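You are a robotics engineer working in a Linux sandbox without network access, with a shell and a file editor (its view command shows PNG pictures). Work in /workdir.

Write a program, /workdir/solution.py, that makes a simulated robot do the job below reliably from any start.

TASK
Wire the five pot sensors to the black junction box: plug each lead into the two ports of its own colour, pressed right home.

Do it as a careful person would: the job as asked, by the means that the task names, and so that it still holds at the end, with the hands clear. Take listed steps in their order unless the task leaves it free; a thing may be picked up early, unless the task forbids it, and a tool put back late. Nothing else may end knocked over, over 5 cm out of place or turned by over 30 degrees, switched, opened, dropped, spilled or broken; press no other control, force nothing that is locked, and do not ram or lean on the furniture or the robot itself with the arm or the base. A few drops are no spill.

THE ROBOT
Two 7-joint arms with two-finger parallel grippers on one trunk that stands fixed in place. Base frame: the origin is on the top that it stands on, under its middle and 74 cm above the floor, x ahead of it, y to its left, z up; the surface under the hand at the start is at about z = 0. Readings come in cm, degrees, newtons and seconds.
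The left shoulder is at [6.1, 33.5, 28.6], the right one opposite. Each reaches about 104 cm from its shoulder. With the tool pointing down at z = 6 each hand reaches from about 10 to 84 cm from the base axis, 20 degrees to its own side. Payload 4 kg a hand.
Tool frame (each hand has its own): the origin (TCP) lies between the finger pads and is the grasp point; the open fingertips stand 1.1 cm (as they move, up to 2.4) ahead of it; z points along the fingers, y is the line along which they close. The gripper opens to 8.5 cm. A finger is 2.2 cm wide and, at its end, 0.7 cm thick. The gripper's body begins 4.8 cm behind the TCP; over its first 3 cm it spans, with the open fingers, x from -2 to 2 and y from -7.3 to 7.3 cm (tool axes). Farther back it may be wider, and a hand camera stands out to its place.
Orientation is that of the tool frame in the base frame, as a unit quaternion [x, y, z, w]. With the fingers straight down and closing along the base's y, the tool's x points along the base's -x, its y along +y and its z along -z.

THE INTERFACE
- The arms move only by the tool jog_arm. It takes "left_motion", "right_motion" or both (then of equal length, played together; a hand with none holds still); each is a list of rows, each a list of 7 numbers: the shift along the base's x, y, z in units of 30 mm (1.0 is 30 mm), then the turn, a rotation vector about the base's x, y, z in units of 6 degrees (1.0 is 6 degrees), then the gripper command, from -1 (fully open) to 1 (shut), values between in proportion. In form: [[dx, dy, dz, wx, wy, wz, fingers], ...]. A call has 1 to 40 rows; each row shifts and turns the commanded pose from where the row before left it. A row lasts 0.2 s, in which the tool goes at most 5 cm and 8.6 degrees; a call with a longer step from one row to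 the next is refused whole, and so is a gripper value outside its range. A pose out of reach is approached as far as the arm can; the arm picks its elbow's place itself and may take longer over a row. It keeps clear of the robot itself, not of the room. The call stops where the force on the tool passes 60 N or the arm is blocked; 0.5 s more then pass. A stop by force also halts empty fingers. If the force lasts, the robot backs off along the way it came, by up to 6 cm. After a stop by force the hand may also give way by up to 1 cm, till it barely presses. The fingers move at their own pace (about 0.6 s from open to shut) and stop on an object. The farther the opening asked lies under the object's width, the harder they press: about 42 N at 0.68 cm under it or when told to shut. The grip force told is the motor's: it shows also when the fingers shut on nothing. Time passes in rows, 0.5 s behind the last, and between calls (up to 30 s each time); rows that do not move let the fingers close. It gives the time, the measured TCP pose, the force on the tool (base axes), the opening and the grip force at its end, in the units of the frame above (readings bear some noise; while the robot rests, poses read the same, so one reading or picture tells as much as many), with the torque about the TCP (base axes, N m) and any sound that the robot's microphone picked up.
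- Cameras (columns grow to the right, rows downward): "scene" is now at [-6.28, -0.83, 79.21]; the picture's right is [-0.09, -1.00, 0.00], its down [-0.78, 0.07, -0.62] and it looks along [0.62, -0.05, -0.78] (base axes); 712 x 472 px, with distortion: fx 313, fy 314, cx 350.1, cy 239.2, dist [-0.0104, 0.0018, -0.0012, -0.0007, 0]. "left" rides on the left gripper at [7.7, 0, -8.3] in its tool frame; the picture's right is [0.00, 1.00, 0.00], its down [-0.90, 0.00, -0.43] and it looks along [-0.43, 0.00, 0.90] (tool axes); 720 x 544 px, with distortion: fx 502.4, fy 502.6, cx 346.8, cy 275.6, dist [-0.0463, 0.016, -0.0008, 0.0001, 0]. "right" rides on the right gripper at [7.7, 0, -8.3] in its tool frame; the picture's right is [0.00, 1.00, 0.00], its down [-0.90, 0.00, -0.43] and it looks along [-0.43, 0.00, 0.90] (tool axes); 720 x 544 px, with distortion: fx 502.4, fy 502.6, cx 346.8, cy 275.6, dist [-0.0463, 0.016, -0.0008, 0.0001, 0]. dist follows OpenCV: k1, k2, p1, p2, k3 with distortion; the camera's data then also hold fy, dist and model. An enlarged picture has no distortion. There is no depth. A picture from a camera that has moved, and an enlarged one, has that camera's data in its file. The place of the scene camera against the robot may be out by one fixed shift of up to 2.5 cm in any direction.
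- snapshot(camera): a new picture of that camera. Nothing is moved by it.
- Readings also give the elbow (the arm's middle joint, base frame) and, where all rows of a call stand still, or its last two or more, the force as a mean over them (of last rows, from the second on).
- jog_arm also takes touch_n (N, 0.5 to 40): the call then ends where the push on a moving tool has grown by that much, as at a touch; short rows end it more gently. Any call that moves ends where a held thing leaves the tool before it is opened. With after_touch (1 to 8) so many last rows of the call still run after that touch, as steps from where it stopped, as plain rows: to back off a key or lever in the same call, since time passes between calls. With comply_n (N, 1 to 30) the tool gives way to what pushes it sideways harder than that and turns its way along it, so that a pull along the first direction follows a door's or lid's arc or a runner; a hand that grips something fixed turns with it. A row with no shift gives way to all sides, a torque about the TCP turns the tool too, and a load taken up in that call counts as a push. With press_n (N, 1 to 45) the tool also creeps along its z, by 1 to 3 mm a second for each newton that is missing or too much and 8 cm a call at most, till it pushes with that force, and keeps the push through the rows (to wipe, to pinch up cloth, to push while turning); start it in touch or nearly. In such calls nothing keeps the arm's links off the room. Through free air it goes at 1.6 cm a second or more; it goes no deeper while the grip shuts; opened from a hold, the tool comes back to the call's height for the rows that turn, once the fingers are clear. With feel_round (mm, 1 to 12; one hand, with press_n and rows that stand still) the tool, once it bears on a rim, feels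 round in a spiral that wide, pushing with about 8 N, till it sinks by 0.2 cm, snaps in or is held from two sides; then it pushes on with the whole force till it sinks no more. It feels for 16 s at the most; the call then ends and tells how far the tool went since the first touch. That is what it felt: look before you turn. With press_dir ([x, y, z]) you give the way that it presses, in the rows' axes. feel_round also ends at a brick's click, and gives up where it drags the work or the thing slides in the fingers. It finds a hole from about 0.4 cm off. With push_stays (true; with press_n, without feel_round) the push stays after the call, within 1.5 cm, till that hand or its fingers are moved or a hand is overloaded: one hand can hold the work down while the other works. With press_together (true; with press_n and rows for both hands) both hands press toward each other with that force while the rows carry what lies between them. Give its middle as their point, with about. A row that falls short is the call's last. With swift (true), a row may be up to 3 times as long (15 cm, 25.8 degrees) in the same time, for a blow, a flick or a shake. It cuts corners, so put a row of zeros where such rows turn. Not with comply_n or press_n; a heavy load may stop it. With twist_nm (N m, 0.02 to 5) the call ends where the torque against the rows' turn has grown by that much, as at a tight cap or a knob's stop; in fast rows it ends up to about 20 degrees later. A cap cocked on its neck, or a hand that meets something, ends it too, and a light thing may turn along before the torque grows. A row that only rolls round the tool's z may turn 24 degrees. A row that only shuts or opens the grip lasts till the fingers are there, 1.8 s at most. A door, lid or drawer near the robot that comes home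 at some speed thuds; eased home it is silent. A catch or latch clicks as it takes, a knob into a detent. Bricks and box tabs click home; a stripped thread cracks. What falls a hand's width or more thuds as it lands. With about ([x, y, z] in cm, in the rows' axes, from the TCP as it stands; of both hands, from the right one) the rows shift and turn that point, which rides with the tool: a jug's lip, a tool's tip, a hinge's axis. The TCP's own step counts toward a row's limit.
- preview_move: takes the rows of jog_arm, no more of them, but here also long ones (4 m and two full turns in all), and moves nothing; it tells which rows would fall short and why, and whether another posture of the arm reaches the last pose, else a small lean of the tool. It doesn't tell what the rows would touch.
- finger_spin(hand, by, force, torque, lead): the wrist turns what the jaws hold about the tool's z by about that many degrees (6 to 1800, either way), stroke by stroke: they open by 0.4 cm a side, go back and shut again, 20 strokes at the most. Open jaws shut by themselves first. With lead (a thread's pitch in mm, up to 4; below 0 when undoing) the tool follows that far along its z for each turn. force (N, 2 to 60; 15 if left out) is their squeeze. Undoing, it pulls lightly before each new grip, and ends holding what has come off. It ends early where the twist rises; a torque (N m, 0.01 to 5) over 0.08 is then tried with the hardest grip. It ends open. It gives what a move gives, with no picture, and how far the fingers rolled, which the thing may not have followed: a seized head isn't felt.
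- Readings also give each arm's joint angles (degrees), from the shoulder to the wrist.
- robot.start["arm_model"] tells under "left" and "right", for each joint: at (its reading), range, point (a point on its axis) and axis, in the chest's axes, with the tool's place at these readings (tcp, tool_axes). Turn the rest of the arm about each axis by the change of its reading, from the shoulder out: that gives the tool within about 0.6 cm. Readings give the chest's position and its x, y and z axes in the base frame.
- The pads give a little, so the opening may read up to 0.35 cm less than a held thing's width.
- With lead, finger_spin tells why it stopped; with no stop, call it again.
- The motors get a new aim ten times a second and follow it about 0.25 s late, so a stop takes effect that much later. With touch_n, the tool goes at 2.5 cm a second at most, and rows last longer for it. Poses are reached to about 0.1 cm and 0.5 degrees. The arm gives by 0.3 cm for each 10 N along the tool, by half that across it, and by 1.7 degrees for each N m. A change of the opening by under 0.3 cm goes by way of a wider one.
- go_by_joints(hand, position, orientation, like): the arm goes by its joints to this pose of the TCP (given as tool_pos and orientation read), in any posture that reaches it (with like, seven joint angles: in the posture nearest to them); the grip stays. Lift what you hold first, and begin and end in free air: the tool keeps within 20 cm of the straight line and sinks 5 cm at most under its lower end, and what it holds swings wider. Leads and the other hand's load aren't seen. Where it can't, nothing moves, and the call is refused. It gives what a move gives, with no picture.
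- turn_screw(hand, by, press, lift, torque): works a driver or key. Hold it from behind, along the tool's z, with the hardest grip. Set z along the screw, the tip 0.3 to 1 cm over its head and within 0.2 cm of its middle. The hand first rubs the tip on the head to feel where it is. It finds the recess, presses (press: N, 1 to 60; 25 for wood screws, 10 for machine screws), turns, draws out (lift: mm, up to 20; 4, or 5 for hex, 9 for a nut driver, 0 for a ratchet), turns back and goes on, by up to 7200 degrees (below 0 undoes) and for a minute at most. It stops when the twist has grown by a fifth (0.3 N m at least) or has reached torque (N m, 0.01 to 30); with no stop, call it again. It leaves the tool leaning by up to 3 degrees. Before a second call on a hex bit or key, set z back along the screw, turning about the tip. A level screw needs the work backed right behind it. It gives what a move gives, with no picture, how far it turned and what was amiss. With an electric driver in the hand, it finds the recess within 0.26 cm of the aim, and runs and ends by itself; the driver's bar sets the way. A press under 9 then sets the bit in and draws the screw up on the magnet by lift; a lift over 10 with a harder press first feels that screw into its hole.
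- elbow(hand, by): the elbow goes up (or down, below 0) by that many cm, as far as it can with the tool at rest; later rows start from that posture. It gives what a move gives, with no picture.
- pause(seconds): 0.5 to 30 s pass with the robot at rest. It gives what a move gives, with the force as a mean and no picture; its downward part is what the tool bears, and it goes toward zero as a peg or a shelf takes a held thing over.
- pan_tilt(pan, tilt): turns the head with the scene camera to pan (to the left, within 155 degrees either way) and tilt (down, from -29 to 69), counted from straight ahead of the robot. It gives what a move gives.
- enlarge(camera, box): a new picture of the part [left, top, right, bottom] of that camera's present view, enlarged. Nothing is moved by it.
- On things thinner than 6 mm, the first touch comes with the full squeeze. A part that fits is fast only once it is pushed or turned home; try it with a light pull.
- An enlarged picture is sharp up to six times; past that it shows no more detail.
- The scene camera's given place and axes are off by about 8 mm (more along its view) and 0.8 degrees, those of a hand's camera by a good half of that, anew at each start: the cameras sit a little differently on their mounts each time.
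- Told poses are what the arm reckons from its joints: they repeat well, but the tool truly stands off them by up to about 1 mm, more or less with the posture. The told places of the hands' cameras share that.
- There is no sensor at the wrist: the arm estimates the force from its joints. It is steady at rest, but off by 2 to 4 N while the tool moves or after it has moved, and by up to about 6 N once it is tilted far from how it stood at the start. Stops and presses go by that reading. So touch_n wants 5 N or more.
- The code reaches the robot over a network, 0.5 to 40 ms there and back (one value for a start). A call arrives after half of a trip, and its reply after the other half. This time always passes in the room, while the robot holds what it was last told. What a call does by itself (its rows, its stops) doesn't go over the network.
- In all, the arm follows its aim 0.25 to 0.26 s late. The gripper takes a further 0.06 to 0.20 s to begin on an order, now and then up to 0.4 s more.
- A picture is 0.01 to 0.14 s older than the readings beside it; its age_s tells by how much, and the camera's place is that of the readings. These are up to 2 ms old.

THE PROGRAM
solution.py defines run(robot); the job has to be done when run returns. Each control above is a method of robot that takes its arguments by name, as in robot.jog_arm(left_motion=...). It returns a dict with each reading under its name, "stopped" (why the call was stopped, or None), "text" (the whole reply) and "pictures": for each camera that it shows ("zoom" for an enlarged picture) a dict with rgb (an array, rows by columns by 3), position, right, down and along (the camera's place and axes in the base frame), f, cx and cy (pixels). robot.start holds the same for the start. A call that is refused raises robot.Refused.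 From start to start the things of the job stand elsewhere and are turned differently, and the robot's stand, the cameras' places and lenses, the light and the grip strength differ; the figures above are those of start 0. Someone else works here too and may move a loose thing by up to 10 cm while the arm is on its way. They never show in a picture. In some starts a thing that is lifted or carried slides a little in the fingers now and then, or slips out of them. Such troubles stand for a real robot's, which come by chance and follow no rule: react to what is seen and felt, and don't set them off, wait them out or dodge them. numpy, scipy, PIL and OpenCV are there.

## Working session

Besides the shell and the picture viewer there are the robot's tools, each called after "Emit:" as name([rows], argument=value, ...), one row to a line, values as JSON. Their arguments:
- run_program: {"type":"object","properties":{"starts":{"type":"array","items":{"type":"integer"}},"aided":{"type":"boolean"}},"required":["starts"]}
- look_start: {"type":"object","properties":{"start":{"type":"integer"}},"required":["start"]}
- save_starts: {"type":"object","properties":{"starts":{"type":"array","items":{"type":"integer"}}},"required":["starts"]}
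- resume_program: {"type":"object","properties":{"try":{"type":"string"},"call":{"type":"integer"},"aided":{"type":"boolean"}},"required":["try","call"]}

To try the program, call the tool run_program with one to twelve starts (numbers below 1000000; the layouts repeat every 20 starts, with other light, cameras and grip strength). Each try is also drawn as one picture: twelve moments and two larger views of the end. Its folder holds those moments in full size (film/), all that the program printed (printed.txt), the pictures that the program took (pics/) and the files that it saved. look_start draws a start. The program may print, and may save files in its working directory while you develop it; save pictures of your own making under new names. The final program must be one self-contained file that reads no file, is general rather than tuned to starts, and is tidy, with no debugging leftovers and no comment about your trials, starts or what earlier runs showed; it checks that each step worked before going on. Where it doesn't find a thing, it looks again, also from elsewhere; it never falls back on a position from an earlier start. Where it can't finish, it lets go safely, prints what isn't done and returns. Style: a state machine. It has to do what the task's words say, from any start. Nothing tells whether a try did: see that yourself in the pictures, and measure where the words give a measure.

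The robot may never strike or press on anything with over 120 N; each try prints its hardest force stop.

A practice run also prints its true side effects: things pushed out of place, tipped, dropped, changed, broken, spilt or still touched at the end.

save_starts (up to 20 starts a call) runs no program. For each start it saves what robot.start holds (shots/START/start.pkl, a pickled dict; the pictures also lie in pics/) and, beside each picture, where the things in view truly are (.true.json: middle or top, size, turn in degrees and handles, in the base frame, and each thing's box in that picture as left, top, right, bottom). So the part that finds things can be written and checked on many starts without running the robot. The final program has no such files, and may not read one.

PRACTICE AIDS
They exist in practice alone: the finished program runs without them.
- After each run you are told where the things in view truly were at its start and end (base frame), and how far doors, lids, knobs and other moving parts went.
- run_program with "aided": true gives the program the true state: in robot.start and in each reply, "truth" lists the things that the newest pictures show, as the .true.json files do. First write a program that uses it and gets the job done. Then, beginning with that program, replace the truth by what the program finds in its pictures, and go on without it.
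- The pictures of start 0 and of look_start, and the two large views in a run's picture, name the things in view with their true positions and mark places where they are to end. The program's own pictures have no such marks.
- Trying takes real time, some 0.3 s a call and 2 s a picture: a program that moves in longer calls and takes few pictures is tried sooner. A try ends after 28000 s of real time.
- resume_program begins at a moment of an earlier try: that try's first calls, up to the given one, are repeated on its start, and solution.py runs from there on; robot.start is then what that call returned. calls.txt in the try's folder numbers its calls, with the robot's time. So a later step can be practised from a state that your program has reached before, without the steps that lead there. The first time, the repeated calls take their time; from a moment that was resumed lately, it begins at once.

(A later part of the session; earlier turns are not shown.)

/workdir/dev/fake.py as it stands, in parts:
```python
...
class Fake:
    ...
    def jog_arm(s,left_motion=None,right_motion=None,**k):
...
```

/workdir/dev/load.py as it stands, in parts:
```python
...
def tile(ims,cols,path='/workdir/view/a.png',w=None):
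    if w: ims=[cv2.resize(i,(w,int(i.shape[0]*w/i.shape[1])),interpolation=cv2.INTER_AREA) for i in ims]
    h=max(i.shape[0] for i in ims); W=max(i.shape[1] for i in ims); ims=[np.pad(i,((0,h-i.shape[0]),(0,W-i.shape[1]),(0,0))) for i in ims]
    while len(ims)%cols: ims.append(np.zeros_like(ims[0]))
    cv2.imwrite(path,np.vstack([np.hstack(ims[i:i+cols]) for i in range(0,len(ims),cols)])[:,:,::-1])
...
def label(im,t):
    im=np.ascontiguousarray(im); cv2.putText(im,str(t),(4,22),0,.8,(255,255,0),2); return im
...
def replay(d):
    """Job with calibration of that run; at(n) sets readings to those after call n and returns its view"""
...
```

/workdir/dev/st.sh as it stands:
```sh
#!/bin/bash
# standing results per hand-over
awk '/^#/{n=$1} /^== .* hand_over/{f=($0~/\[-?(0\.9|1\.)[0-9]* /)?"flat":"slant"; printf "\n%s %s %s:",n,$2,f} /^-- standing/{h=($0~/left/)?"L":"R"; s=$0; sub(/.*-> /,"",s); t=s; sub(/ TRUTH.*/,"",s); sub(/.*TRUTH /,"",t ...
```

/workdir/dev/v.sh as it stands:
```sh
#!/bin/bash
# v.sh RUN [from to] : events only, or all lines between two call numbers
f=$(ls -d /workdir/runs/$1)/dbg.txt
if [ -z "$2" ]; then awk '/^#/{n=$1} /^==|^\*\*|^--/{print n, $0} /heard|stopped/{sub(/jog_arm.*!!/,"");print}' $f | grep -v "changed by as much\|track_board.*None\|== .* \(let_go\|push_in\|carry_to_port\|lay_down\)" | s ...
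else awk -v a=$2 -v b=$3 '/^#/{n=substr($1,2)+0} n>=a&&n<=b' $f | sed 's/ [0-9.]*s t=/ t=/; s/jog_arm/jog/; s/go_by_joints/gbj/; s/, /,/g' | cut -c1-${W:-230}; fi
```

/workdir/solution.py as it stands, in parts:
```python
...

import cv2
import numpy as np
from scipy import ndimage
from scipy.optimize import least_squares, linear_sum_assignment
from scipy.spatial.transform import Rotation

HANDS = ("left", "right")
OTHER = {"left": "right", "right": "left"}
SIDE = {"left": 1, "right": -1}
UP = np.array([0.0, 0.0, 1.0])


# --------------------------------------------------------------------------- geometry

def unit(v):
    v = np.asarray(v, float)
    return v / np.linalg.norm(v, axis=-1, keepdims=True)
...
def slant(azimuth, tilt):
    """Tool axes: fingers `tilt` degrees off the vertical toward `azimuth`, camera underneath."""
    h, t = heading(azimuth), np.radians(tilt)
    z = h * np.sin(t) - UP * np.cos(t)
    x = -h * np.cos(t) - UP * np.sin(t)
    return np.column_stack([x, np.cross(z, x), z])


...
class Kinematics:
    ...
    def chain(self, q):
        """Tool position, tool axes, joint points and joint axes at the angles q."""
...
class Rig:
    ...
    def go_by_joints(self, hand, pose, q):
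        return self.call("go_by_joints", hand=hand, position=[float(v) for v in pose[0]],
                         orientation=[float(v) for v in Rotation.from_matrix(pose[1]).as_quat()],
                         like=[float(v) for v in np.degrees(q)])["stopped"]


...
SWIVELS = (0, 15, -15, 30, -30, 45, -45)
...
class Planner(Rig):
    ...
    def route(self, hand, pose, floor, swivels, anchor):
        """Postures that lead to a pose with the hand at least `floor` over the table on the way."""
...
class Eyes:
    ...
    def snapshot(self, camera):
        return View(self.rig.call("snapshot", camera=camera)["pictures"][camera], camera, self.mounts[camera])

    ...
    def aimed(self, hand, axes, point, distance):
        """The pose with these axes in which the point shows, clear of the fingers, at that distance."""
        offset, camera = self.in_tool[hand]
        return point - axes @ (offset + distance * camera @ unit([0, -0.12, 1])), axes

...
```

```bash
cd /workdir; for r in 140 143 146 147 151; do echo $r; W=260 dev/st.sh 017_start$r; done 2>&1 | cut -c1-260
```

```text
140

#41 green flat: L{-0.19 -0.18}[27.8,-5.3,2.2]t12
#60 green slant: R{None}[28.9,13.8,2.3]t9 R{ 0.19 0.08}[28.9,13.8,2.3]t9
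#118 red flat: R{ 0.13 0.05}[31.0,16.1,2.3]t5
#138 red slant: L{ 0.04 -0.32}[29.3,-2.2,2.2]t17
#188 white flat: R{-0.3 0.21}[33.2,15.9,2.1]t21
#208 white slant: L{None}[27.5,-3.4,2.6]t21 L{ 0.28 -0.09}[28.2,-3.6,2.2]t18
#266 yellow flat: L{-0.07 -0.08}[30.4,-5.4,2.3]t3
#286 yellow slant: R{ 0.29 0.2}[30.0,16.4,2.2]t19 R{None}[30.2,15.6,2.3]t12 R{ 0.21 0.11}[30.2,15.6,2.3]t12
#350 blue flat: L{-0.1 0.01 }[30.3,-6.5,2.3]t6
#370 blue slant: R{ 0.1 0.19}[30.4,12.6,2.3]t9
#456 white flat: R{None}[37.8,15.6,1.9]t34 R{None}[37.7,15.6,1.8]t38 R{None}[37.5,15.5,1.7]t45 R{None}[37.3,16.6,1.7]t44 R{None}[34.7,17.4,1.4]t54
#483 white flat: R{None}[37.6,17.1,2.2]t18 R{None}[38.1,19.4,2.1]t26 R{None}[36.9,17.6,1.6]t47 R{None}[36.9,17.5,1.6]t50 R{None}[36.8,17.4,1.5]t54
#529 white flat: R{None}[35.5,17.2,1.9]t35 R{-0.22 0.61}[33.5,17.3,1.8]t41 R{-0.16 0.5}[33.4,17.7,2.0]t31 R{ 0.13 0.26}[36.6,16.9,2.2]t15
#569 white slant:
#581 white slant: L{None}[25.3,-2.5,3.2]t48 L{None}[27.8,-9.3,2.6]t53 L{None}[22.5,-14.6,3.6]t56

143

#41 green flat: L{-0.19 -0.02}[30.9,-7.2,2.2]t12
#60 green slant: R{None}[28.8,18.3,2.4]t14 R{ 0.17 0.17}[28.8,15.3,2.2]t13
#118 red flat: R{ 0.03 0.08 }[30.4,16.3,2.3]t2
#138 red slant: L{None}[27.6,-3.8,2.1]t23 L{None}[28.7,-4.2,2.0]t30 L{None}[27.6,-3.9,1.9]t38 L{-0.31 -0.34}[29.6,-2.0,2.0]t28 L{-0.25 -0.26}[29.5,-2.2,2.1]t22
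#217 white flat: R{ 0.08 0.15}[31.5,16.7,2.3]t8
#237 white slant: L{None}[29.7,-3.5,2.2]t11 L{-0.03 -0.21}[29.8,-3.1,2.2]t13
#296 yellow flat: L{-0.1 -0.13}[29.8,-7.2,2.3]t9
#316 yellow slant: R{None}[30.2,13.6,2.2]t14 R{None}[30.1,13.5,2.2]t18 R{ 0.14 0.32}[30.1,13.4,2.2]t19
#381 blue flat: L{ 0. -0.2}[31.0,-6.7,2.3]t9
#401 blue slant: R{None}[28.3,14.4,2.2]t12 R{None}[28.3,14.4,2.2]t13 R{ 0.21 0.15}[28.3,14.4,2.2]t13

146

#41 green flat: L{ 0.01 -0.13}[30.6,-6.4,2.3]t6
#60 green slant: R{None}[28.8,15.2,2.2]t14 R{ 0.2 0.19}[28.8,15.2,2.2]t14
#118 red flat: R{ 0.08 0.16}[31.1,16.7,2.3]t7
#138 red slant: L{None}[29.7,-2.8,2.2]t17 L{-0.1 -0.31}[29.7,-2.8,2.2]t18
#195 white flat: R{ 0.1 0.15}[31.4,16.8,2.3]t7
#215 white slant: L{-0.07 -0.23}[29.9,-3.8,2.2]t14
#267 yellow flat: L{-0.01 -0.18}[31.1,-7.2,2.3]t9
#287 yellow slant: R{ 0.18 0.19}[27.6,15.9,2.2]t13
#337 blue flat: L{ 0.06 -0.12}[31.1,-6.6,2.3]t8
#357 blue slant: R{None}[28.2,15.1,2.2]t13 R{None}[28.2,15.1,2.2]t14 R{None}[28.2,15.1,2.2]t14 R{None}[28.2,15.1,2.2]t14 R{None}[28.2,15.1,2.2]t14
#400 blue slant: R{None}[29.4,18.5,2.1]t22 R{None}[28.0,16.8,2.2]t18 R{None}[28.0,16.8,2.2]t17 R{None}[28.0,16.8,2.2]t17 R{None}[27.7,17.0,2.1]t23
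#455 blue flat: R{None}[31.8,25.5,3.5]t44 R{None}[28.4,25.0,3.5]t39 R{None}[31.3,24.5,3.2]t26 R{None}[31.7,16.8,1.9]t38 R{None}[31.0,16.6,1.8]t41
#493 blue flat: R{None}[31.7,24.9,3.4]t38 R{None}[33.9,28.2,3.4]t42 R{None}[32.4,17.5,2.1]t36 R{None}[31.0,17.4,1.8]t38 R{None}[30.9,17.2,1.8]t42
#547 blue flat: R{None}[33.9,16.1,1.7]t45 R{None}[33.9,16.0,1.6]t49 R{None}[33.9,16.0,1.6]t49 R{None}[33.8,15.9,1.5]t53 R{None}[33.8,15.8,1.4]t56
#569 blue flat: R{None}[33.7,16.1,1.8]t43 R{None}[33.7,16.1,1.8]t43 R{None}[33.7,16.1,1.8]t43 R{None}[33.7,16.1,1.8]t43 R{None}[33.7,16.1,1.8]t43

147

#41 green flat: L{None}[31.6,-8.7,2.2]t16 L{None}[30.9,-8.6,2.1]t26 L{None}[30.2,-7.6,2.1]t27 L{None}[30.0,-7.3,2.0]t28 L{None}[29.8,-7.1,2.0]t29
#83 green flat: L{ 0.06 -0.26}[31.1,-7.9,2.2]t14
#103 green slant: R{None}[29.2,14.5,2.3]t6 R{ 0.14 0.03}[29.2,14.5,2.3]t6
#161 red flat: R{ 0.13 0.14}[32.0,16.9,2.3]t7
#181 red slant: L{None}[27.1,-3.4,2.1]t22 L{None}[29.0,-2.4,2.1]t23 L{-0.26 -0.35}[29.1,-2.3,2.1]t25 L{-0.22 -0.31}[29.0,-2.5,2.2]t20 L{None}[30.3,-3.7,2.2]t16
#223 red slant: L{None}[27.9,-4.0,2.1]t21 L{None}[25.9,-4.1,2.0]t28 L{-0.22 -0.3}[30.4,-1.1,2.1]t21 L{-0.18 -0.27}[30.3,-1.2,2.2]t16
#295 white flat: R{ 0.01 0.09 }[30.7,16.0,2.3]t3
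#315 white slant: L{-0.04 -0.27}[30.3,-3.0,2.2]t14
#369 yellow flat: L{-0.1 -0.08}[30.4,-6.0,2.3]t5
#389 yellow slant: R{None}[30.1,12.7,2.2]t15 R{ 0.09 0.29}[30.0,12.6,2.2]t17
#446 blue flat: L{-0.11 -0.13}[30.1,-6.4,2.3]t7
#466 blue slant: R{None}[30.8,11.7,2.2]t13 R{ 0.19 0.22}[30.7,11.6,2.2]t15

151

#41 green flat: L{-0.06 -0.1}[27.6,-7.0,2.3]t4
#60 green slant: R{None}[29.7,16.1,2.2]t18 R{ 0.27 0.19}[29.7,15.9,2.2]t18 R{None}[30.6,17.0,2.2]t17 R{None}[30.2,16.1,2.2]t20 R{None}[30.5,16.2,2.1]t25
#103 green slant: R{None}[30.1,15.3,2.2]t19 R{None}[29.9,16.5,2.1]t23 R{None}[28.9,17.5,2.1]t27 R{None}[27.3,18.0,1.9]t35 R{None}[29.2,17.5,2.0]t33
#162 green flat: R{None}[29.8,24.1,3.9]t39 R{None}[29.4,24.3,3.6]t45 R{None}[29.9,17.6,2.8]t35 R{None}[30.4,20.0,2.3]t38 R{None}[30.5,18.8,1.9]t37
#204 green flat: R{None}[30.0,23.8,3.8]t39 R{None}[31.0,21.8,2.9]t31 R{None}[29.1,19.0,2.8]t36 R{None}[31.2,23.5,2.7]t47 R{None}[30.5,18.8,1.9]t38
#262 green flat: R{None}[32.4,12.8,3.5]t18 R{None}[34.0,14.9,2.8]t22 R{None}[33.0,13.9,2.6]t20 R{None}[34.3,15.1,2.1]t26 R{ 0.11 0.44}[34.3,15.1,2.1]t25
#304 green flat: R{None}[32.4,20.3,3.0]t28 R{None}[31.6,20.5,2.8]t22 R{None}[37.8,19.2,2.7]t31 R{None}[34.5,14.6,2.1]t24 R{ 0.13 0.42}[34.5,14.6,2.1]t24
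#362 green flat: R{None}? R{None}? R{None}? R{None}? R{None}?
#396 red flat: R{ 0.08 0.09}[31.2,16.0,2.3]t3
#415 red slant: L{None}[23.6,-3.2,2.2]t20 L{-0.21 -0.32}[26.9,-2.3,2.2]t21 L{-0.12 -0.28}[27.0,-3.0,2.2]t16
#479 white flat: R{None}[31.8,16.0,2.3]t3 R{ 0.09 0.06}[31.7,16.0,2.3]t4
#506 white slant: L{None}[23.8,-4.3,2.2]t18 L{ 0.17 -0.27}[26.3,-2.0,2.2]t18
#565 yellow flat: L{ 0.02 -0.18}[28.9,-7.5,2.3]t8
#585 yellow slant: R{None}[28.1,11.7,3.9]t40 R{None}[29.9,16.6,2.0]t30 R{ 0.18 0.31}[27.5,16.8,2.2]t20 R{ 0.12 0.22}[28.2,16.3,2.2]t14
#656 blue flat: L{-0.04 -0.13}[27.6,-5.5,2.3]t4
#676 blue slant: R{None}[28.7,11.5,3.7]t42 R{None}[28.5,15.7,2.2]t19 R{None}[28.1,16.6,2.1]t25 R{None}[28.4,15.6,2.1]t24 R{None}[28.4,15.6,2.1]t24
```

```bash
cd /workdir; W=170 dev/v.sh 017_start140 | grep -v standing | sed -n '1,200p' | awk '{n=substr($1,2)+0} (n>=225&&n<=262)||(n>=405&&n<=458)' | head -60
```

```text
#232 track_board[] -> False T [38.7,-7.1,15.8]t37 [60.4,13.9,21.3]t1
#234 line_up[left] -> [0.16,[-0.04 -0.29 0. ]] T [38.7,-7.2,15.9]t37 [61.2,4.9,8.1]t2
#238 sweep_port[left] -> -0.08 T [38.7,-7.2,15.9]t37 [61.2,4.6,6.1]t1
#239 [-0.01,0.07,-0.6] | heard: snap 
#239 tip -1.03
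#242 plug_lag[left,left,white] -> 0.08 T [38.7,-7.2,15.9]t37 [61.3,4.6,5.1]t0
#246 track_board[] -> False T [43.9,16.1,19.0]t1 [61.3,4.6,5.1]t0
#248 line_up[right] -> [None,[ 0.02 -0.11 0. ]] T [51.4,16.8,8.5]t1 [61.3,4.6,5.1]t0
#252 sweep_port[right] -> -0.19 T [51.4,16.6,6.1]t1 [61.3,4.6,5.1]t0
#253 [-0.04,0.07,-0.66] | heard: snap 
#253 tip -1.15
#256 plug_lag[right,right,white] -> 0.08 T [51.4,16.6,5.3]t1 [61.3,4.6,5.1]t0
#257 yellow pick_up
#407 sweep_port[right] -> -0.04 T [60.5,13.8,5.1]t1 [52.0,10.3,6.4]t3
#408 [-0.09,0.0,-0.69] | heard: snap 
#408 tip -0.98
#411 plug_lag[right,right,blue] -> 0.12 T [60.5,13.8,5.1]t1 [52.0,10.2,5.3]t1
#412 None inspect
#415 track_board[] -> False T 
#416 plug_lag[right,left,blue] -> -0.12 T [60.5,13.8,5.1]t1 [52.0,10.2,5.3]t1
#417 plug_lag[right,right,blue] -> -0.02 T [60.5,13.8,5.1]t1 [52.0,10.2,5.3]t1
#418 plug_lag[right,left,green] -> None T [62.1,-4.5,5.2]t1 [52.5,3.9,5.3]t1
#419 plug_lag[right,right,green] -> -0.08 T [62.1,-4.5,5.2]t1 [52.5,3.9,5.3]t1
#420 plug_lag[right,left,red] -> -0.14 T [61.7,0.0,5.1]t1 [53.7,-8.9,5.3]t0
#421 plug_lag[right,right,red] -> -0.14 T [61.7,0.0,5.1]t1 [53.7,-8.9,5.3]t0
#422 plug_lag[right,left,white] -> -0.12 T [51.4,16.6,5.3]t1 [61.3,4.7,5.1]t0
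#423 plug_lag[right,right,white] -> inf T [51.4,16.6,5.3]t1 [61.3,4.7,5.1]t0
#424 plug_lag[right,left,yellow] -> -0.18 T [60.9,9.2,5.1]t0 [53.1,-2.5,5.3]t0
#425 plug_lag[right,right,yellow] -> -0.14 T [60.9,9.2,5.1]t0 [53.1,-2.5,5.3]t0
#428 track_board[] -> False T 
#429 plug_lag[left,left,green] -> 0.22 T [62.1,-4.5,5.2]t1 [52.5,3.9,5.3]t1
#430 plug_lag[left,right,white] -> None T [51.4,16.6,5.3]t1 [61.3,4.7,5.1]t0
#430 white unplug
#434 track_board[] -> False T [51.4,16.6,5.3]t1 [61.3,4.7,5.1]t0
#436 plug_lag[left,left,white] -> None T [51.4,16.6,5.3]t1 [61.3,4.6,5.1]t1
#439 heard: pop
#440 white recover
#444 heard: thud | stopped in row 21 (left hand): the held thing left the tool; the commanded pose is now the measured one
#444 ** recover raised Trouble: the move was stopped: stopped in row 21 (left hand): the held thing left the tool; the commanded pose is now the measured one
#444 white recover
#446 white pick_up
#446 white search
#449 white pick_up
#456 heard: pop
#456 white hand_over
```

```bash
cd /workdir; cat > /tmp/a.py <<'E'
exec(open('/workdir/dev/load.py').read())
J,L,at=replay('017_start140')
tile([label(at(n).rgb.copy(),n) for n in (415,423,430,428,418,436)],3,w=520)
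E
python /tmp/a.py
```

```text
(no output)
```

View /workdir/view/a.png

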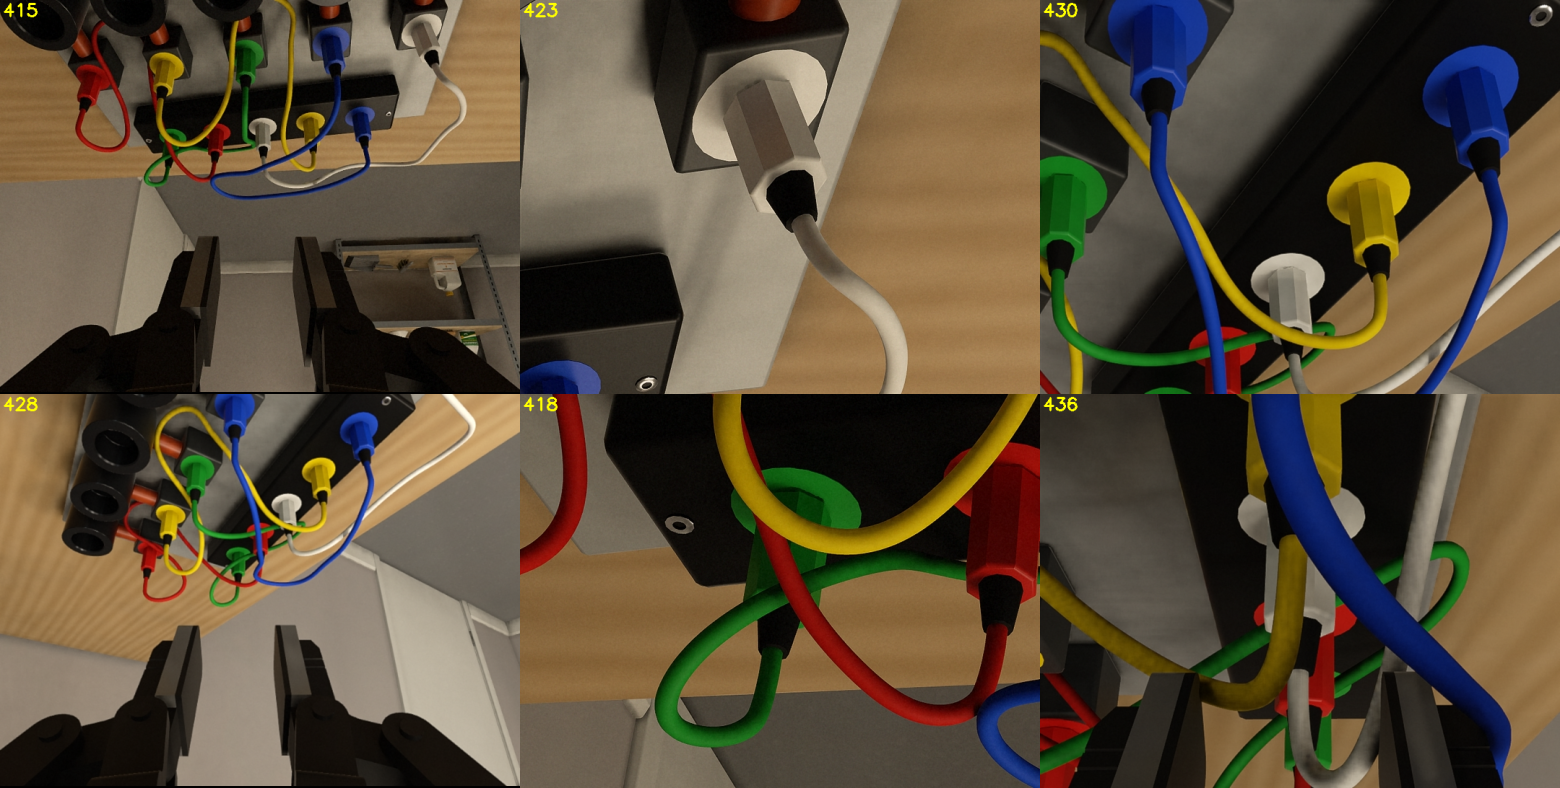

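```bash
cd /workdir; dev/v.sh 017_start150 84 97 | cut -c1-250; echo; W=150 dev/v.sh 017_start150 | grep -v standing | awk '{n=substr($1,2)+0} (n>=360)' | head -30
```

```text
#84 snapshot 1.7s
-- track_board[] -> False TRUTH [58.2,12.2,21.3]t5 [36.9,-9.0,15.9]t32
#85 jog t=155.8 L[59.49,3.61,9.95] F[-0.9,1.3,0.1] w1.4/39.8 J[28,48,25,90,-69,56,-63]
== green push_in held={'left': 'Plug([ 0.61 -0.    1.85],[ 0.57 -0.    0.82])','right': 'Plug([0.56 0.   1.86],[0.51 0.   0.86])'}
#86 enlarge 1.4s
-- line_up['left'] -> [0.18,[0.03 0.12 0.  ]] TRUTH [59.6,3.1,8.1]t5 [36.9,-9.0,15.9]t32
#87 jog t=157.0 L[60.44,3.98,8.86] F[-0.8,-0.1,-0.7] w1.4/39.5 J[26,50,25,88,-69,57,-63]
#88 jog t=159.3 L[60.47,3.92,7.89] F[-0.3,-0.1,1.3] w1.4/39.8 J[26,50,24,89,-70,55,-62] !! stopped in row 9 (left hand): the force on the tool changed by as much as was asked; the commanded pose now lies on the row's line,as far a
#89 jog t=165.1 L[59.44,3.8,7.84] F[-0.7,-0.2,1.1] w1.4/40.2 J[26,50,22,91,-70,54,-60]
#90 jog t=165.8 L[59.44,3.79,8.03] F[-1.0,-0.9,-0.2] w1.4/39.9 J[26,49,23,91,-70,54,-60]
-- sweep_port['left'] -> -0.07 TRUTH [59.6,3.2,6.2]t5 [36.9,-9.0,15.9]t32
#91 jog t=183.1 L[59.31,3.59,7.25] F[0.8,1.0,9.0] w1.4/40.3 J[25,50,21,91,-70,53,-59] !! the left tool went since the first touch: [-0.02,0.0,-0.33]
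#92 jog t=185.1 L[59.39,3.16,7.07] F[-5.5,6.6,24.7] w1.4/39.7 J[31,50,26,87,-62,53,-70] !! heard: snap
-- rock['left'] -> None TRUTH [59.5,2.8,5.2]t12 [36.9,-9.0,15.9]t32
-- tip -0.93
== green let_go held={'left': 'Plug([ 0.61 -0.    1.85],[ 0.57 -0.    0.82])','right': 'Plug([0.56 0.   1.86],[0.51 0.   0.86])'}
#93 jog t=186.4 L[59.37,3.2,7.04] F[-0.7,0.0,1.1] w2.69/0.1 J[31,50,26,87,-62,53,-70]
#94 jog t=187.7 L[58.8,5.3,9.87] F[1.2,0.1,-0.8] w2.69/0.0 J[30,46,27,88,-59,55,-71]
** let_go raised Trouble: the left hand fell short of [59.  6. 11.]
== green recover held={'right': 'Plug([0.56 0.   1.86],[0.51 0.   0.86])'}
#95 pause t=189.2
#96 jog t=190.7 L[58.79,5.23,9.86] F[-1.0,-0.6,-1.7] w2.76/0.0 J[31,47,27,88,-59,55,-72]
#97 jog t=192.4 L[58.5,7.97,16.99] F[0.3,0.1,-0.5] w2.76/0.1 J[30,40,30,86,-52,62,-76]

#361 track_board[] -> False T [44.4,5.3,19.9]t1 [57.5,16.9,5.1]t0
#363 line_up[right] -> [-0.06,[-0.05 0.18 0. ]] T [50.3,4.5,8.3]t1 [57.5,16.9,5.1]t0
#367 sweep_port[right] -> -0.01 T [50.3,4.8,6.4]t1 [57.5,16.9,5.1]t0
#368 [0.01,0.0,-0.61] | heard: snap 
#368 tip -0.94
#371 plug_lag[right,right,yellow] -> 0.08 T [50.3,4.8,5.3]t1 [57.5,16.9,5.1]t0
#372 blue pick_up
#376 blue search
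#383 blue pick_up
#390 ** pick_up raised Trouble: the right hand does not hold the plug alone
#390 blue recover
#394 blue pick_up
#400 ** pick_up raised Trouble: the right hand does not hold the plug alone
#400 blue recover
#403 blue pick_up
#410 stopped in row 7 (right hand): the held thing left the tool; the commanded pose is now the measured one
#410 ** pick_up raised Trouble: the move was stopped: stopped in row 7 (right hand): the held thing left the tool; the commanded pose is now the measu
#410 blue recover
#413 blue pick_up
#413 blue search
#420 blue pick_up
#428 blue set_down
#432 blue pick_up
#432 blue search
#439 blue pick_up
#446 stopped in row 1 (right hand): the held thing left the tool; the commanded pose is now the measured one
#446 ** pick_up raised Trouble: the right hand does not hold the plug alone
#446 blue recover
#450 blue pick_up
#456 ** pick_up raised Trouble: the right hand does not hold the plug alone
```

```bash
cd /workdir; dev/v.sh 017_start154 176 200 | grep -v "enlarge\|snapshot" | cut -c1-260
```

```text
#176 gbj t=308.9 R[43.36,2.34,20.71] F[-0.3,-0.5,1.2] w1.4/43.6 J[64,29,2,99,44,54,73] !! hardest press of base,trunk or arm so far: 63 N
-- track_board[] -> False TRUTH [43.9,2.2,18.8]t3 [57.8,10.2,5.1]t2
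#178 jog t=311.3 R[50.57,0.11,10.2] F[-0.7,1.0,0.7] w1.4/44.3 J[58,41,6,101,52,38,67] !! hardest press of base,trunk or arm so far: 63 N
== red push_in held={'right': 'Plug([0.66 0.   1.83],[0.58 0.   0.82])'}
-- line_up['right'] -> [0.06,[-0.09  0.25  0.  ]] TRUTH [51.1,0.0,8.3]t4 [57.8,10.2,5.1]t2
#180 jog t=312.5 R[50.76,1.33,9.04] F[0.1,2.7,-0.1] w1.4/43.8 J[59,43,6,99,52,38,66] !! hardest press of base,trunk or arm so far: 63 N
#181 jog t=314.6 R[50.83,1.24,8.11] F[0.2,1.2,1.3] w1.4/43.3 J[60,44,8,99,52,36,66] !! hardest press of base,trunk or arm so far: 63 N | stopped in row 8 (right hand): the force on the tool changed by as much as was asked; the com
#182 jog t=319.7 R[50.46,0.45,8.21] F[-1.2,0.7,-0.2] w1.4/43.5 J[60,44,8,101,53,35,64] !! hardest press of base,trunk or arm so far: 63 N
#183 jog t=320.4 R[50.48,0.34,8.2] F[-1.2,0.9,0.9] w1.4/43.8 J[60,44,8,101,53,35,64] !! hardest press of base,trunk or arm so far: 63 N
-- sweep_port['right'] -> -0.07 TRUTH [51.0,0.2,6.3]t3 [57.8,10.2,5.1]t2
#184 jog t=324.3 R[50.52,0.34,7.19] F[0.1,0.3,0.6] w1.4/44.0 J[62,46,10,102,56,34,60] !! the right tool went since the first touch: [-0.1,0.04,-0.66] | heard: snap | hardest press of base,trunk or arm so far: 63 N | stopped in row
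-- tip -0.97
== red let_go held={'right': 'Plug([0.66 0.   1.83],[0.58 0.   0.82])'}
#185 jog t=325.6 R[50.52,0.34,7.19] F[0.1,0.1,0.0] w2.68/0.0 J[62,46,10,102,56,34,60] !! hardest press of base,trunk or arm so far: 63 N
#186 jog t=326.9 R[47.61,1.25,11.15] F[0.3,0.4,0.8] w2.65/0.1 J[64,40,8,102,52,40,62] !! hardest press of base,trunk or arm so far: 63 N
-- plug_lag['right','right','red'] -> 0.08 TRUTH [51.1,0.2,5.3]t1 [57.8,10.2,5.1]t2
#188 jog t=328.1 R[42.53,2.88,18.39] F[4.6,2.6,-2.8] w2.65/0.1 J[68,32,3,101,47,52,66] !! hardest press of base,trunk or arm so far: 63 N
== white pick_up held={}
#189 jog t=329.3 L[40.01,47.95,29.9] F[0.6,-0.7,0.3] w2.75/0.0 J[-66,17,-55,96,14,75,-71] !! hardest press of base,trunk or arm so far: 63 N
#190 gbj t=334.2 L[61.67,62.67,13.7] F[-0.4,-1.2,0.0] w2.75/0.0 J[-28,52,1,56,-1,72,13] !! hardest press of base,trunk or arm so far: 63 N
#192 jog t=335.4 L[60.49,66.4,8.69] F[1.1,0.3,0.2] w2.75/0.0 J[-31,56,1,57,-1,67,17] !! hardest press of base,trunk or arm so far: 63 N
#194 jog t=337.0 L[60.35,66.28,2.69] F[0.6,-0.4,1.0] w2.75/0.0 J[-31,60,1,60,-1,60,16] !! hardest press of base,trunk or arm so far: 63 N
#195 jog t=338.1 L[60.36,66.29,2.7] F[0.9,-0.6,0.4] w1.4/44.2 J[-31,60,1,60,-1,60,16] !! hardest press of base,trunk or arm so far: 63 N
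#196 jog t=343.4 L[32.96,66.33,43.48] F[1.8,0.4,-1.5] w1.37/43.9 J[-49,16,4,64,-1,100,36] !! hardest press of base,trunk or arm so far: 63 N
== white hand_over held={'left': 'Plug([0.04 0.   2.01],[-1.  0.  0.])'}
#197 jog t=344.3 R[42.58,2.88,18.37] F[3.7,4.2,-0.8] w4.03/0.0 J[67,32,3,101,46,52,67] !! hardest press of base,trunk or arm so far: 63 N
#198 gbj t=347.1 R[24.13,10.19,13.01] F[-0.6,-0.7,0.2] w4.03/0.1 J[57,28,-30,123,81,33,68] !! heard: pop | hardest press of base,trunk or arm so far: 63 N
#199 gbj t=352.0 L[36.86,20.97,43.72] F[0.6,-0.5,0.7] w1.4/44.1 J[17,3,-4,80,0,97,119] !! hardest press of base,trunk or arm so far: 63 N
#200 jog t=353.9 L[36.92,20.93,40.42] F[0.0,-0.8,0.7] w1.4/43.9 J[17,3,-4,86,0,91,119] !! hardest press of base,trunk or arm so far: 63 N
```

```bash
cd /workdir; cat > /tmp/a.py <<'E'
exec(open('/workdir/dev/load.py').read())
J,L,at=replay('017_start154')
ns=[n for n,c,k,r in L if 160<=n<=190 and r.get('pictures')]; print(ns, J.rig.board.origin,J.rig.board.yaw)
tile([label(at(n).rgb.copy(),n) for n in ns if at(n) is not None],4,w=440)
E
python /tmp/a.py; dev/v.sh 017_start154 160 176 | grep -v "enlarge\|snapshot" | cut -c1-110; ls runs/017_start154 runs/017_start154/film; cat dev/film.py
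```

```text
[162, 163, 165, 173, 177, 179, 187] [50.26 12.27  0.  ] 12.0
#160 jog t=278.8 L[33.23,2.29,21.39] F[-0.8,-0.5,-0.9] w1.37/43.4 J[43,17,13,110,-31,55,-80] !! the right uppe
== red carry_to_port held={'left': 'Plug([0.68 0.   1.87],[ 0.44 -0.    0.9 ])','right': 'Plug([0.66 0.   1.83
#161 jog t=281.7 L[56.09,17.16,24.43] F[-0.2,-0.6,-0.5] w1.4/43.3 J[19,28,24,90,-41,65,-83] R[35.82,-1.84,17.7
-- track_board[] -> False TRUTH [35.2,-2.0,15.9]t39 [56.1,17.0,22.5]t3
#164 jog t=284.3 L[57.7,10.33,10.06] F[-0.6,-1.4,0.4] w1.4/43.6 J[22,41,18,96,-53,46,-74] !! hardest press of 
== red push_in held={'left': 'Plug([0.68 0.   1.87],[ 0.44 -0.    0.9 ])','right': 'Plug([0.66 0.   1.83],[0.5
-- line_up['left'] -> [0.22,[ 0.1  -0.01  0.  ]] TRUTH [35.2,-2.0,15.9]t39 [57.7,10.1,8.2]t3
#166 jog t=285.5 L[58.7,10.58,8.91] F[-1.0,-0.6,-2.0] w1.4/43.6 J[21,44,17,94,-54,47,-74] !! hardest press of 
#167 jog t=287.6 L[58.76,10.55,7.97] F[-0.9,-0.8,1.2] w1.4/43.5 J[21,45,17,94,-54,46,-73] !! hardest press of 
#168 jog t=292.6 L[57.77,10.32,8.0] F[0.5,0.2,0.0] w1.4/43.7 J[22,43,16,96,-54,44,-73] !! hardest press of bas
#169 jog t=293.3 L[57.78,10.35,8.11] F[0.0,-0.6,-0.7] w1.4/44.2 J[21,44,16,96,-54,45,-72] !! hardest press of 
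-- sweep_port['left'] -> -0.11 TRUTH [35.2,-2.0,15.9]t39 [57.8,10.2,6.2]t3
#170 jog t=297.1 L[57.8,10.37,7.03] F[0.2,-0.1,1.4] w1.4/44.0 J[20,45,15,96,-56,44,-70] !! the left tool went 
-- tip -1.05
== red let_go held={'left': 'Plug([0.68 0.   1.87],[ 0.44 -0.    0.9 ])','right': 'Plug([0.66 0.   1.83],[0.58
#171 jog t=298.1 L[57.8,10.36,7.03] F[0.1,-0.7,0.6] w2.65/0.1 J[20,45,15,96,-56,44,-70] !! hardest press of ba
#172 jog t=299.4 L[57.28,12.59,11.53] F[0.3,-0.8,-1.2] w2.65/0.0 J[19,39,17,97,-52,49,-73] !! hardest press of
-- plug_lag['left','left','red'] -> 0.16 TRUTH [35.2,-2.0,15.9]t39 [57.8,10.2,5.1]t2
#174 jog t=300.7 L[55.95,18.22,23.06] F[0.6,-0.4,-0.8] w2.65/0.1 J[16,28,22,92,-42,64,-80] !! hardest press of
#175 gbj t=305.1 L[39.99,47.96,29.92] F[0.2,-0.7,-0.5] w2.65/0.1 J[-66,17,-55,96,14,75,-71] !! hardest press o
== red carry_to_port held={'right': 'Plug([0.66 0.   1.83],[0.58 0.   0.82])'}
#176 gbj t=308.9 R[43.36,2.34,20.71] F[-0.3,-0.5,1.2] w1.4/43.6 J[64,29,2,99,44,54,73] !! hardest press of bas
runs/017_start154:
cal.pkl
calls.txt
dbg.txt
film
film.png
log.pkl
pics
printed.txt
solution.py
states.pkl

runs/017_start154/film:
00_0s.png
01_38s.png
02_78s.png
03_122s.png
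04_176s.png
05_247s.png
06_343s.png
07_486s.png
08_668s.png
09_784s.png
10_925s.png
11_1071s.png
# python dev/film.py RUN FROM TO CHUNK [cams] -> solution.py replays calls FROM+1..TO with pictures (use with resume_program call=FROM)
import sys,pickle,glob
d=glob.glob(f'/workdir/runs/{sys.argv[1]}')[0]; a,b,ch=map(int,sys.argv[2:5]); cams=sys.argv[5:] or ['scene']
start,L=pickle.load(open(d+'/log.pkl','rb'))
calls=[(n,c,k) for n,(c,k,r) in enumerate(L,1) if a<n<=b and c in('jog_arm','go_by_joints')]
src=''.join(open(f).read() for f in sorted(glob.glob('/workdir/src/[a-d]*.py')))
open('/workdir/solution.py','w').write(src+f'''
CALLS={calls!r}
def run(robot):
    sc=View(robot.snapshot(camera='scene')['pictures']['scene'],'scene',np.zeros(6)); i=[0]
    def shoot(tag,r):
        print(tag,r['left_tool_pos'],r['right_tool_pos'],r['left_wrist_force'],r['right_wrist_force'],r['stopped'])
        for cam in {cams!r}:
            if cam=='scene':
                px=sc.project(np.array([np.array(r[h+'_tool_pos'])+[0,0,z] for h in HANDS for z in (-4,16)]))
                mid=(px.max(0)+px.min(0))/2; half=min(max(((px.max(0)-px.min(0))/2+25)/sc.size),0.49)*sc.size
                mid=np.clip(mid,half+1,sc.size-half-1)
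                p=robot.enlarge(camera='scene',box=[int(v) for v in (*(mid-half),*(mid+half))])['pictures']['zoom']
            else: p=robot.snapshot(camera=cam)['pictures'][cam]
            cv2.imwrite(f'f{{i[0]:02d}}_{{tag}}_{{cam}}.png',p['rgb'][:,:,::-1])
        i[0]+=1
    for n,c,k in CALLS:
        if c=='jog_arm':
            N=len(k.get('left_motion') or k['right_motion'])
            for f in range(0,N,{ch}):
                r=robot.jog_arm(**{{a:(v[f:f+{ch}] if a.endswith('motion') else v) for a,v in k.items()}}); shoot(f'{{n}}.{{f}}',r)
                if r['stopped']: return
        else: shoot(n,robot.go_by_joints(**k))
''')
```

View /workdir/view/a.png

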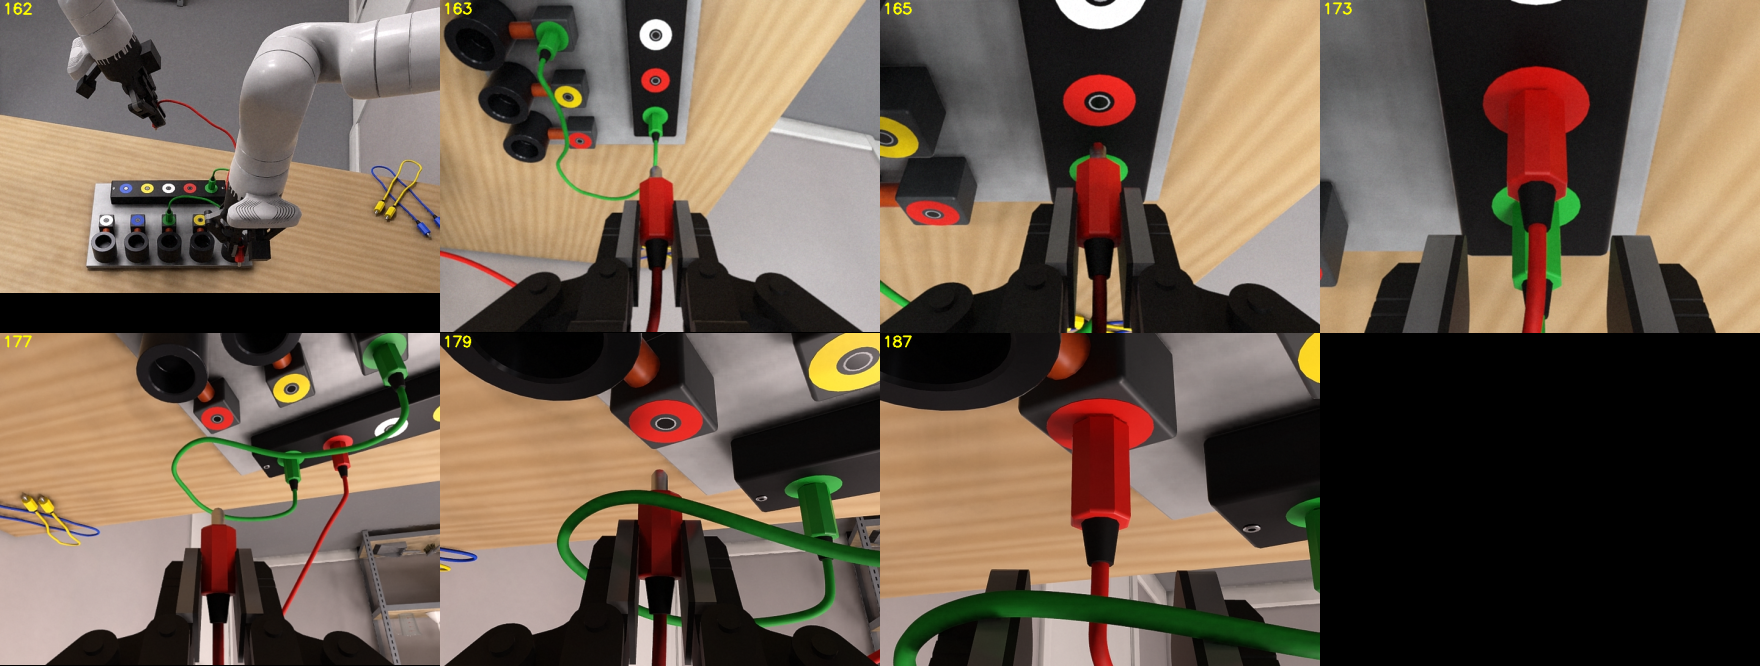

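```bash
cd /workdir; cat > dev/film2.py <<'E'
# python dev/film2.py RUN FROM TO CHUNK watcher x y z az : replay with the other hand's camera watching the point
import sys
exec(open('/workdir/dev/load.py').read())
run,a,b,ch,w=sys.argv[1],*map(int,sys.argv[2:5]),sys.argv[5]; pt=np.array(list(map(float,sys.argv[6:9]))); az=float(sys.argv[9])
J,L,at=replay(run); at(a)
pose=J.eyes.aimed(w,slant(az,32),pt,36); route=J.rig.route(w,pose,8,SWIVELS,None); print(pose[0],len(route))
pre=[dict(hand=w,position=[float(v) for v in p[0]],orientation=[float(v) for v in Rotation.from_matrix(p[1]).as_quat()],like=[float(v) for v in np.degrees(q)]) for q in route for p in [J.rig.arm[w].chain(q)]]
calls=[(n,c,k) for n,c,k,r in L if a<n<=b and c in('jog_arm','go_by_joints') and w+'_motion' not in k and k.get('hand')!=w]
open('/workdir/solution.py','w').write(f'''import cv2
CALLS={calls!r}
def run(robot):
    for k in {pre!r}: robot.go_by_joints(**k)
    i=[0]
    def shoot(tag,r):
        print(tag,r['{OTHER[w]}_tool_pos'],r['{OTHER[w]}_wrist_force'],r['stopped'])
        for cam in ('left','right'): cv2.imwrite(f'f{{i[0]:02d}}_{{tag}}_{{cam}}.png',robot.snapshot(camera=cam)['pictures'][cam]['rgb'][:,:,::-1])
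        i[0]+=1
    for n,c,k in CALLS:
        if c=='jog_arm' and len(k)==1:
            N=len(k.get('left_motion') or k['right_motion'])
            for f in range(0,N,{ch}):
                r=robot.jog_arm(**{{a:v[f:f+{ch}] for a,v in k.items()}}); shoot(f'{{n}}.{{f}}',r)
        else: shoot(n,getattr(robot,c)(**k))
''')
E
python dev/film2.py 017_start154 176 188 3 left 49 2 12 -75; head -c 300 solution.py; sed -n 174,179p runs/017_start154/calls.txt | cut -c1-120
```

```text
[44.74 18.4  31.85] 1
import cv2
CALLS=[(178, 'jog_arm', {'right_motion': [[0.13940113369618481, -0.042598562902064874, -0.20364818331918264, -0.00041170465326994973, 0.002510896408051898, -0.002510439007290822, 1.0], [0.41820340108855686, -0.12779568870619454, -0.6109445499575479, -0.001235113959809626, 0.00753268922415174 300.7 s jog_arm
175 305.1 s go_by_joints
176 308.9 s go_by_joints
177 308.9 s snapshot
178 311.3 s jog_arm
179 311.3 s enlarge
```

Emit:
resume_program(try="017_start154", call=176)

```text
start 154: the program ran to its end; ended at 333 s after 37 calls; force stops 0; side effects: green lead is still touched; picture: runs/018_start154/film.png
truly, at the start (base frame, cm): red lead middle [53.4, 57.1, 0.3]; red plug middle [42.3, 57.8, 0.7], turned 78.0 degrees; red plug middle [43.3, 61.7, 0.7], turned 78.0 degrees; yellow lead middle [73.8, -36.3, 0.5]; yellow plug middle [63.4, -32.8, 0.7], turned 51.0 degrees; yellow plug middle [64.5, -30.6, 0.7], turned -21.0 degrees; green lead middle [39.8, -30.0, 0.3]; green plug middle [39.4, -19.0, 0.7], turned -7.0 degrees; green plug middle [43.4, -19.6, 0.7], turned -7.0 degrees; blue lead middle [70.8, -35.3, 0.3]; blue plug middle [62.9, -43.1, 0.7], turned 123.0 degrees; blue plug middle [60.5, -39.5, 0.7],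 turned 123.0 degrees; white lead middle [71.5, 67.7, 0.3]; white plug middle [61.6, 62.6, 0.7], turned 109.0 degrees; white plug middle [60.5, 66.4, 0.7], turned 109.0 degrees; sensor bar middle [49.9, 13.1, 2.7], turned 103.0 degrees
truly, at the end (base frame, cm): red lead middle [54.0, 6.9, 15.2]; red plug middle [51.1, 0.2, 5.3], turned -20.0 degrees; red plug middle [57.8, 10.2, 5.1], turned -77.0 degrees; yellow lead middle [73.8, -36.3, 0.5]; yellow plug middle [63.4, -32.8, 0.7], turned 51.0 degrees; yellow plug middle [64.5, -30.6, 0.7], turned -21.0 degrees; green lead middle [48.3, 4.8, 12.3]; green plug middle [48.1, 12.5, 5.4], turned 20.0 degrees; green plug middle [58.7, 5.7, 5.2], turned -73.0 degrees; blue lead middle [70.8, -35.3, 0.3]; blue plug middle [62.9, -43.1, 0.7], turned 123.0 degrees; blue plug middle [60.5, -39.5, 0.7], turned 123.0 degrees; white lead middle [71.5, 67.7, 0.3]; white plug middle [61.6, 62.6, 0.7], turned 109.0 degrees; white plug middle [60.5, 66.4, 0.7], turned 109.0 degrees; sensor bar middle [49.9, 13.1, 2.7], turned 103.0 degrees
178.0 [46.35, 1.41, 16.43] [0.4, 0.4, -0.9] None
178.3 [50.2, 0.24, 10.79] [0.5, 0.0, 1.8] None
178.6 [50.57, 0.13, 10.24] [0.2, 1.7, -0.6] None
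180.0 [50.74, 1.31, 9.05] [-0.3, 1.2, 0.1] None
181 [50.76, 1.31, 8.14] [0.2, 0.5, 1.1] stopped in row 7 (right hand): the force on the tool changed by as much as was asked; the commanded pose now lies on the row's line, as far along as the tool got
182 [50.44, 0.45, 8.19] [-0.2, 0.7, 0.5] None
183.0 [50.44, 0.35, 8.2] [0.2, 0.1, -0.8] None
184 [50.54, 0.35, 7.17] [0.6, 2.4, 0.6] stopped in row 3 (right hand): it sank and bears again, or is held from two sides; the commanded pose is now the measured one
185.0 [50.54, 0.35, 7.17] [0.1, 1.9, 0.3] None
186.0 [48.15, 1.07, 10.41] [0.0, 0.9, 0.4] None
186.3 [47.68, 1.19, 11.13] [-0.5, -0.8, 0.6] None
188.0 [42.52, 2.88, 18.28] [3.5, 3.6, -1.5] None
```

```bash
cd /workdir; ls runs/018_start154/f*_left.png | wc -l; cat > /tmp/a.py <<'E'
exec(open('/workdir/dev/load.py').read())
f=sorted(glob.glob('/workdir/runs/018_start154/f*_left.png')); f=[f[i] for i in (0,2,5,8,10,11)]+sorted(glob.glob('/workdir/runs/018_start154/f*_right.png'))[-2:]
tile([label(cv2.imread(x)[:,:,::-1],x.split('/')[-1][:-4]) for x in f],4,w=500)
E
python /tmp/a.py
```

```text
12
```

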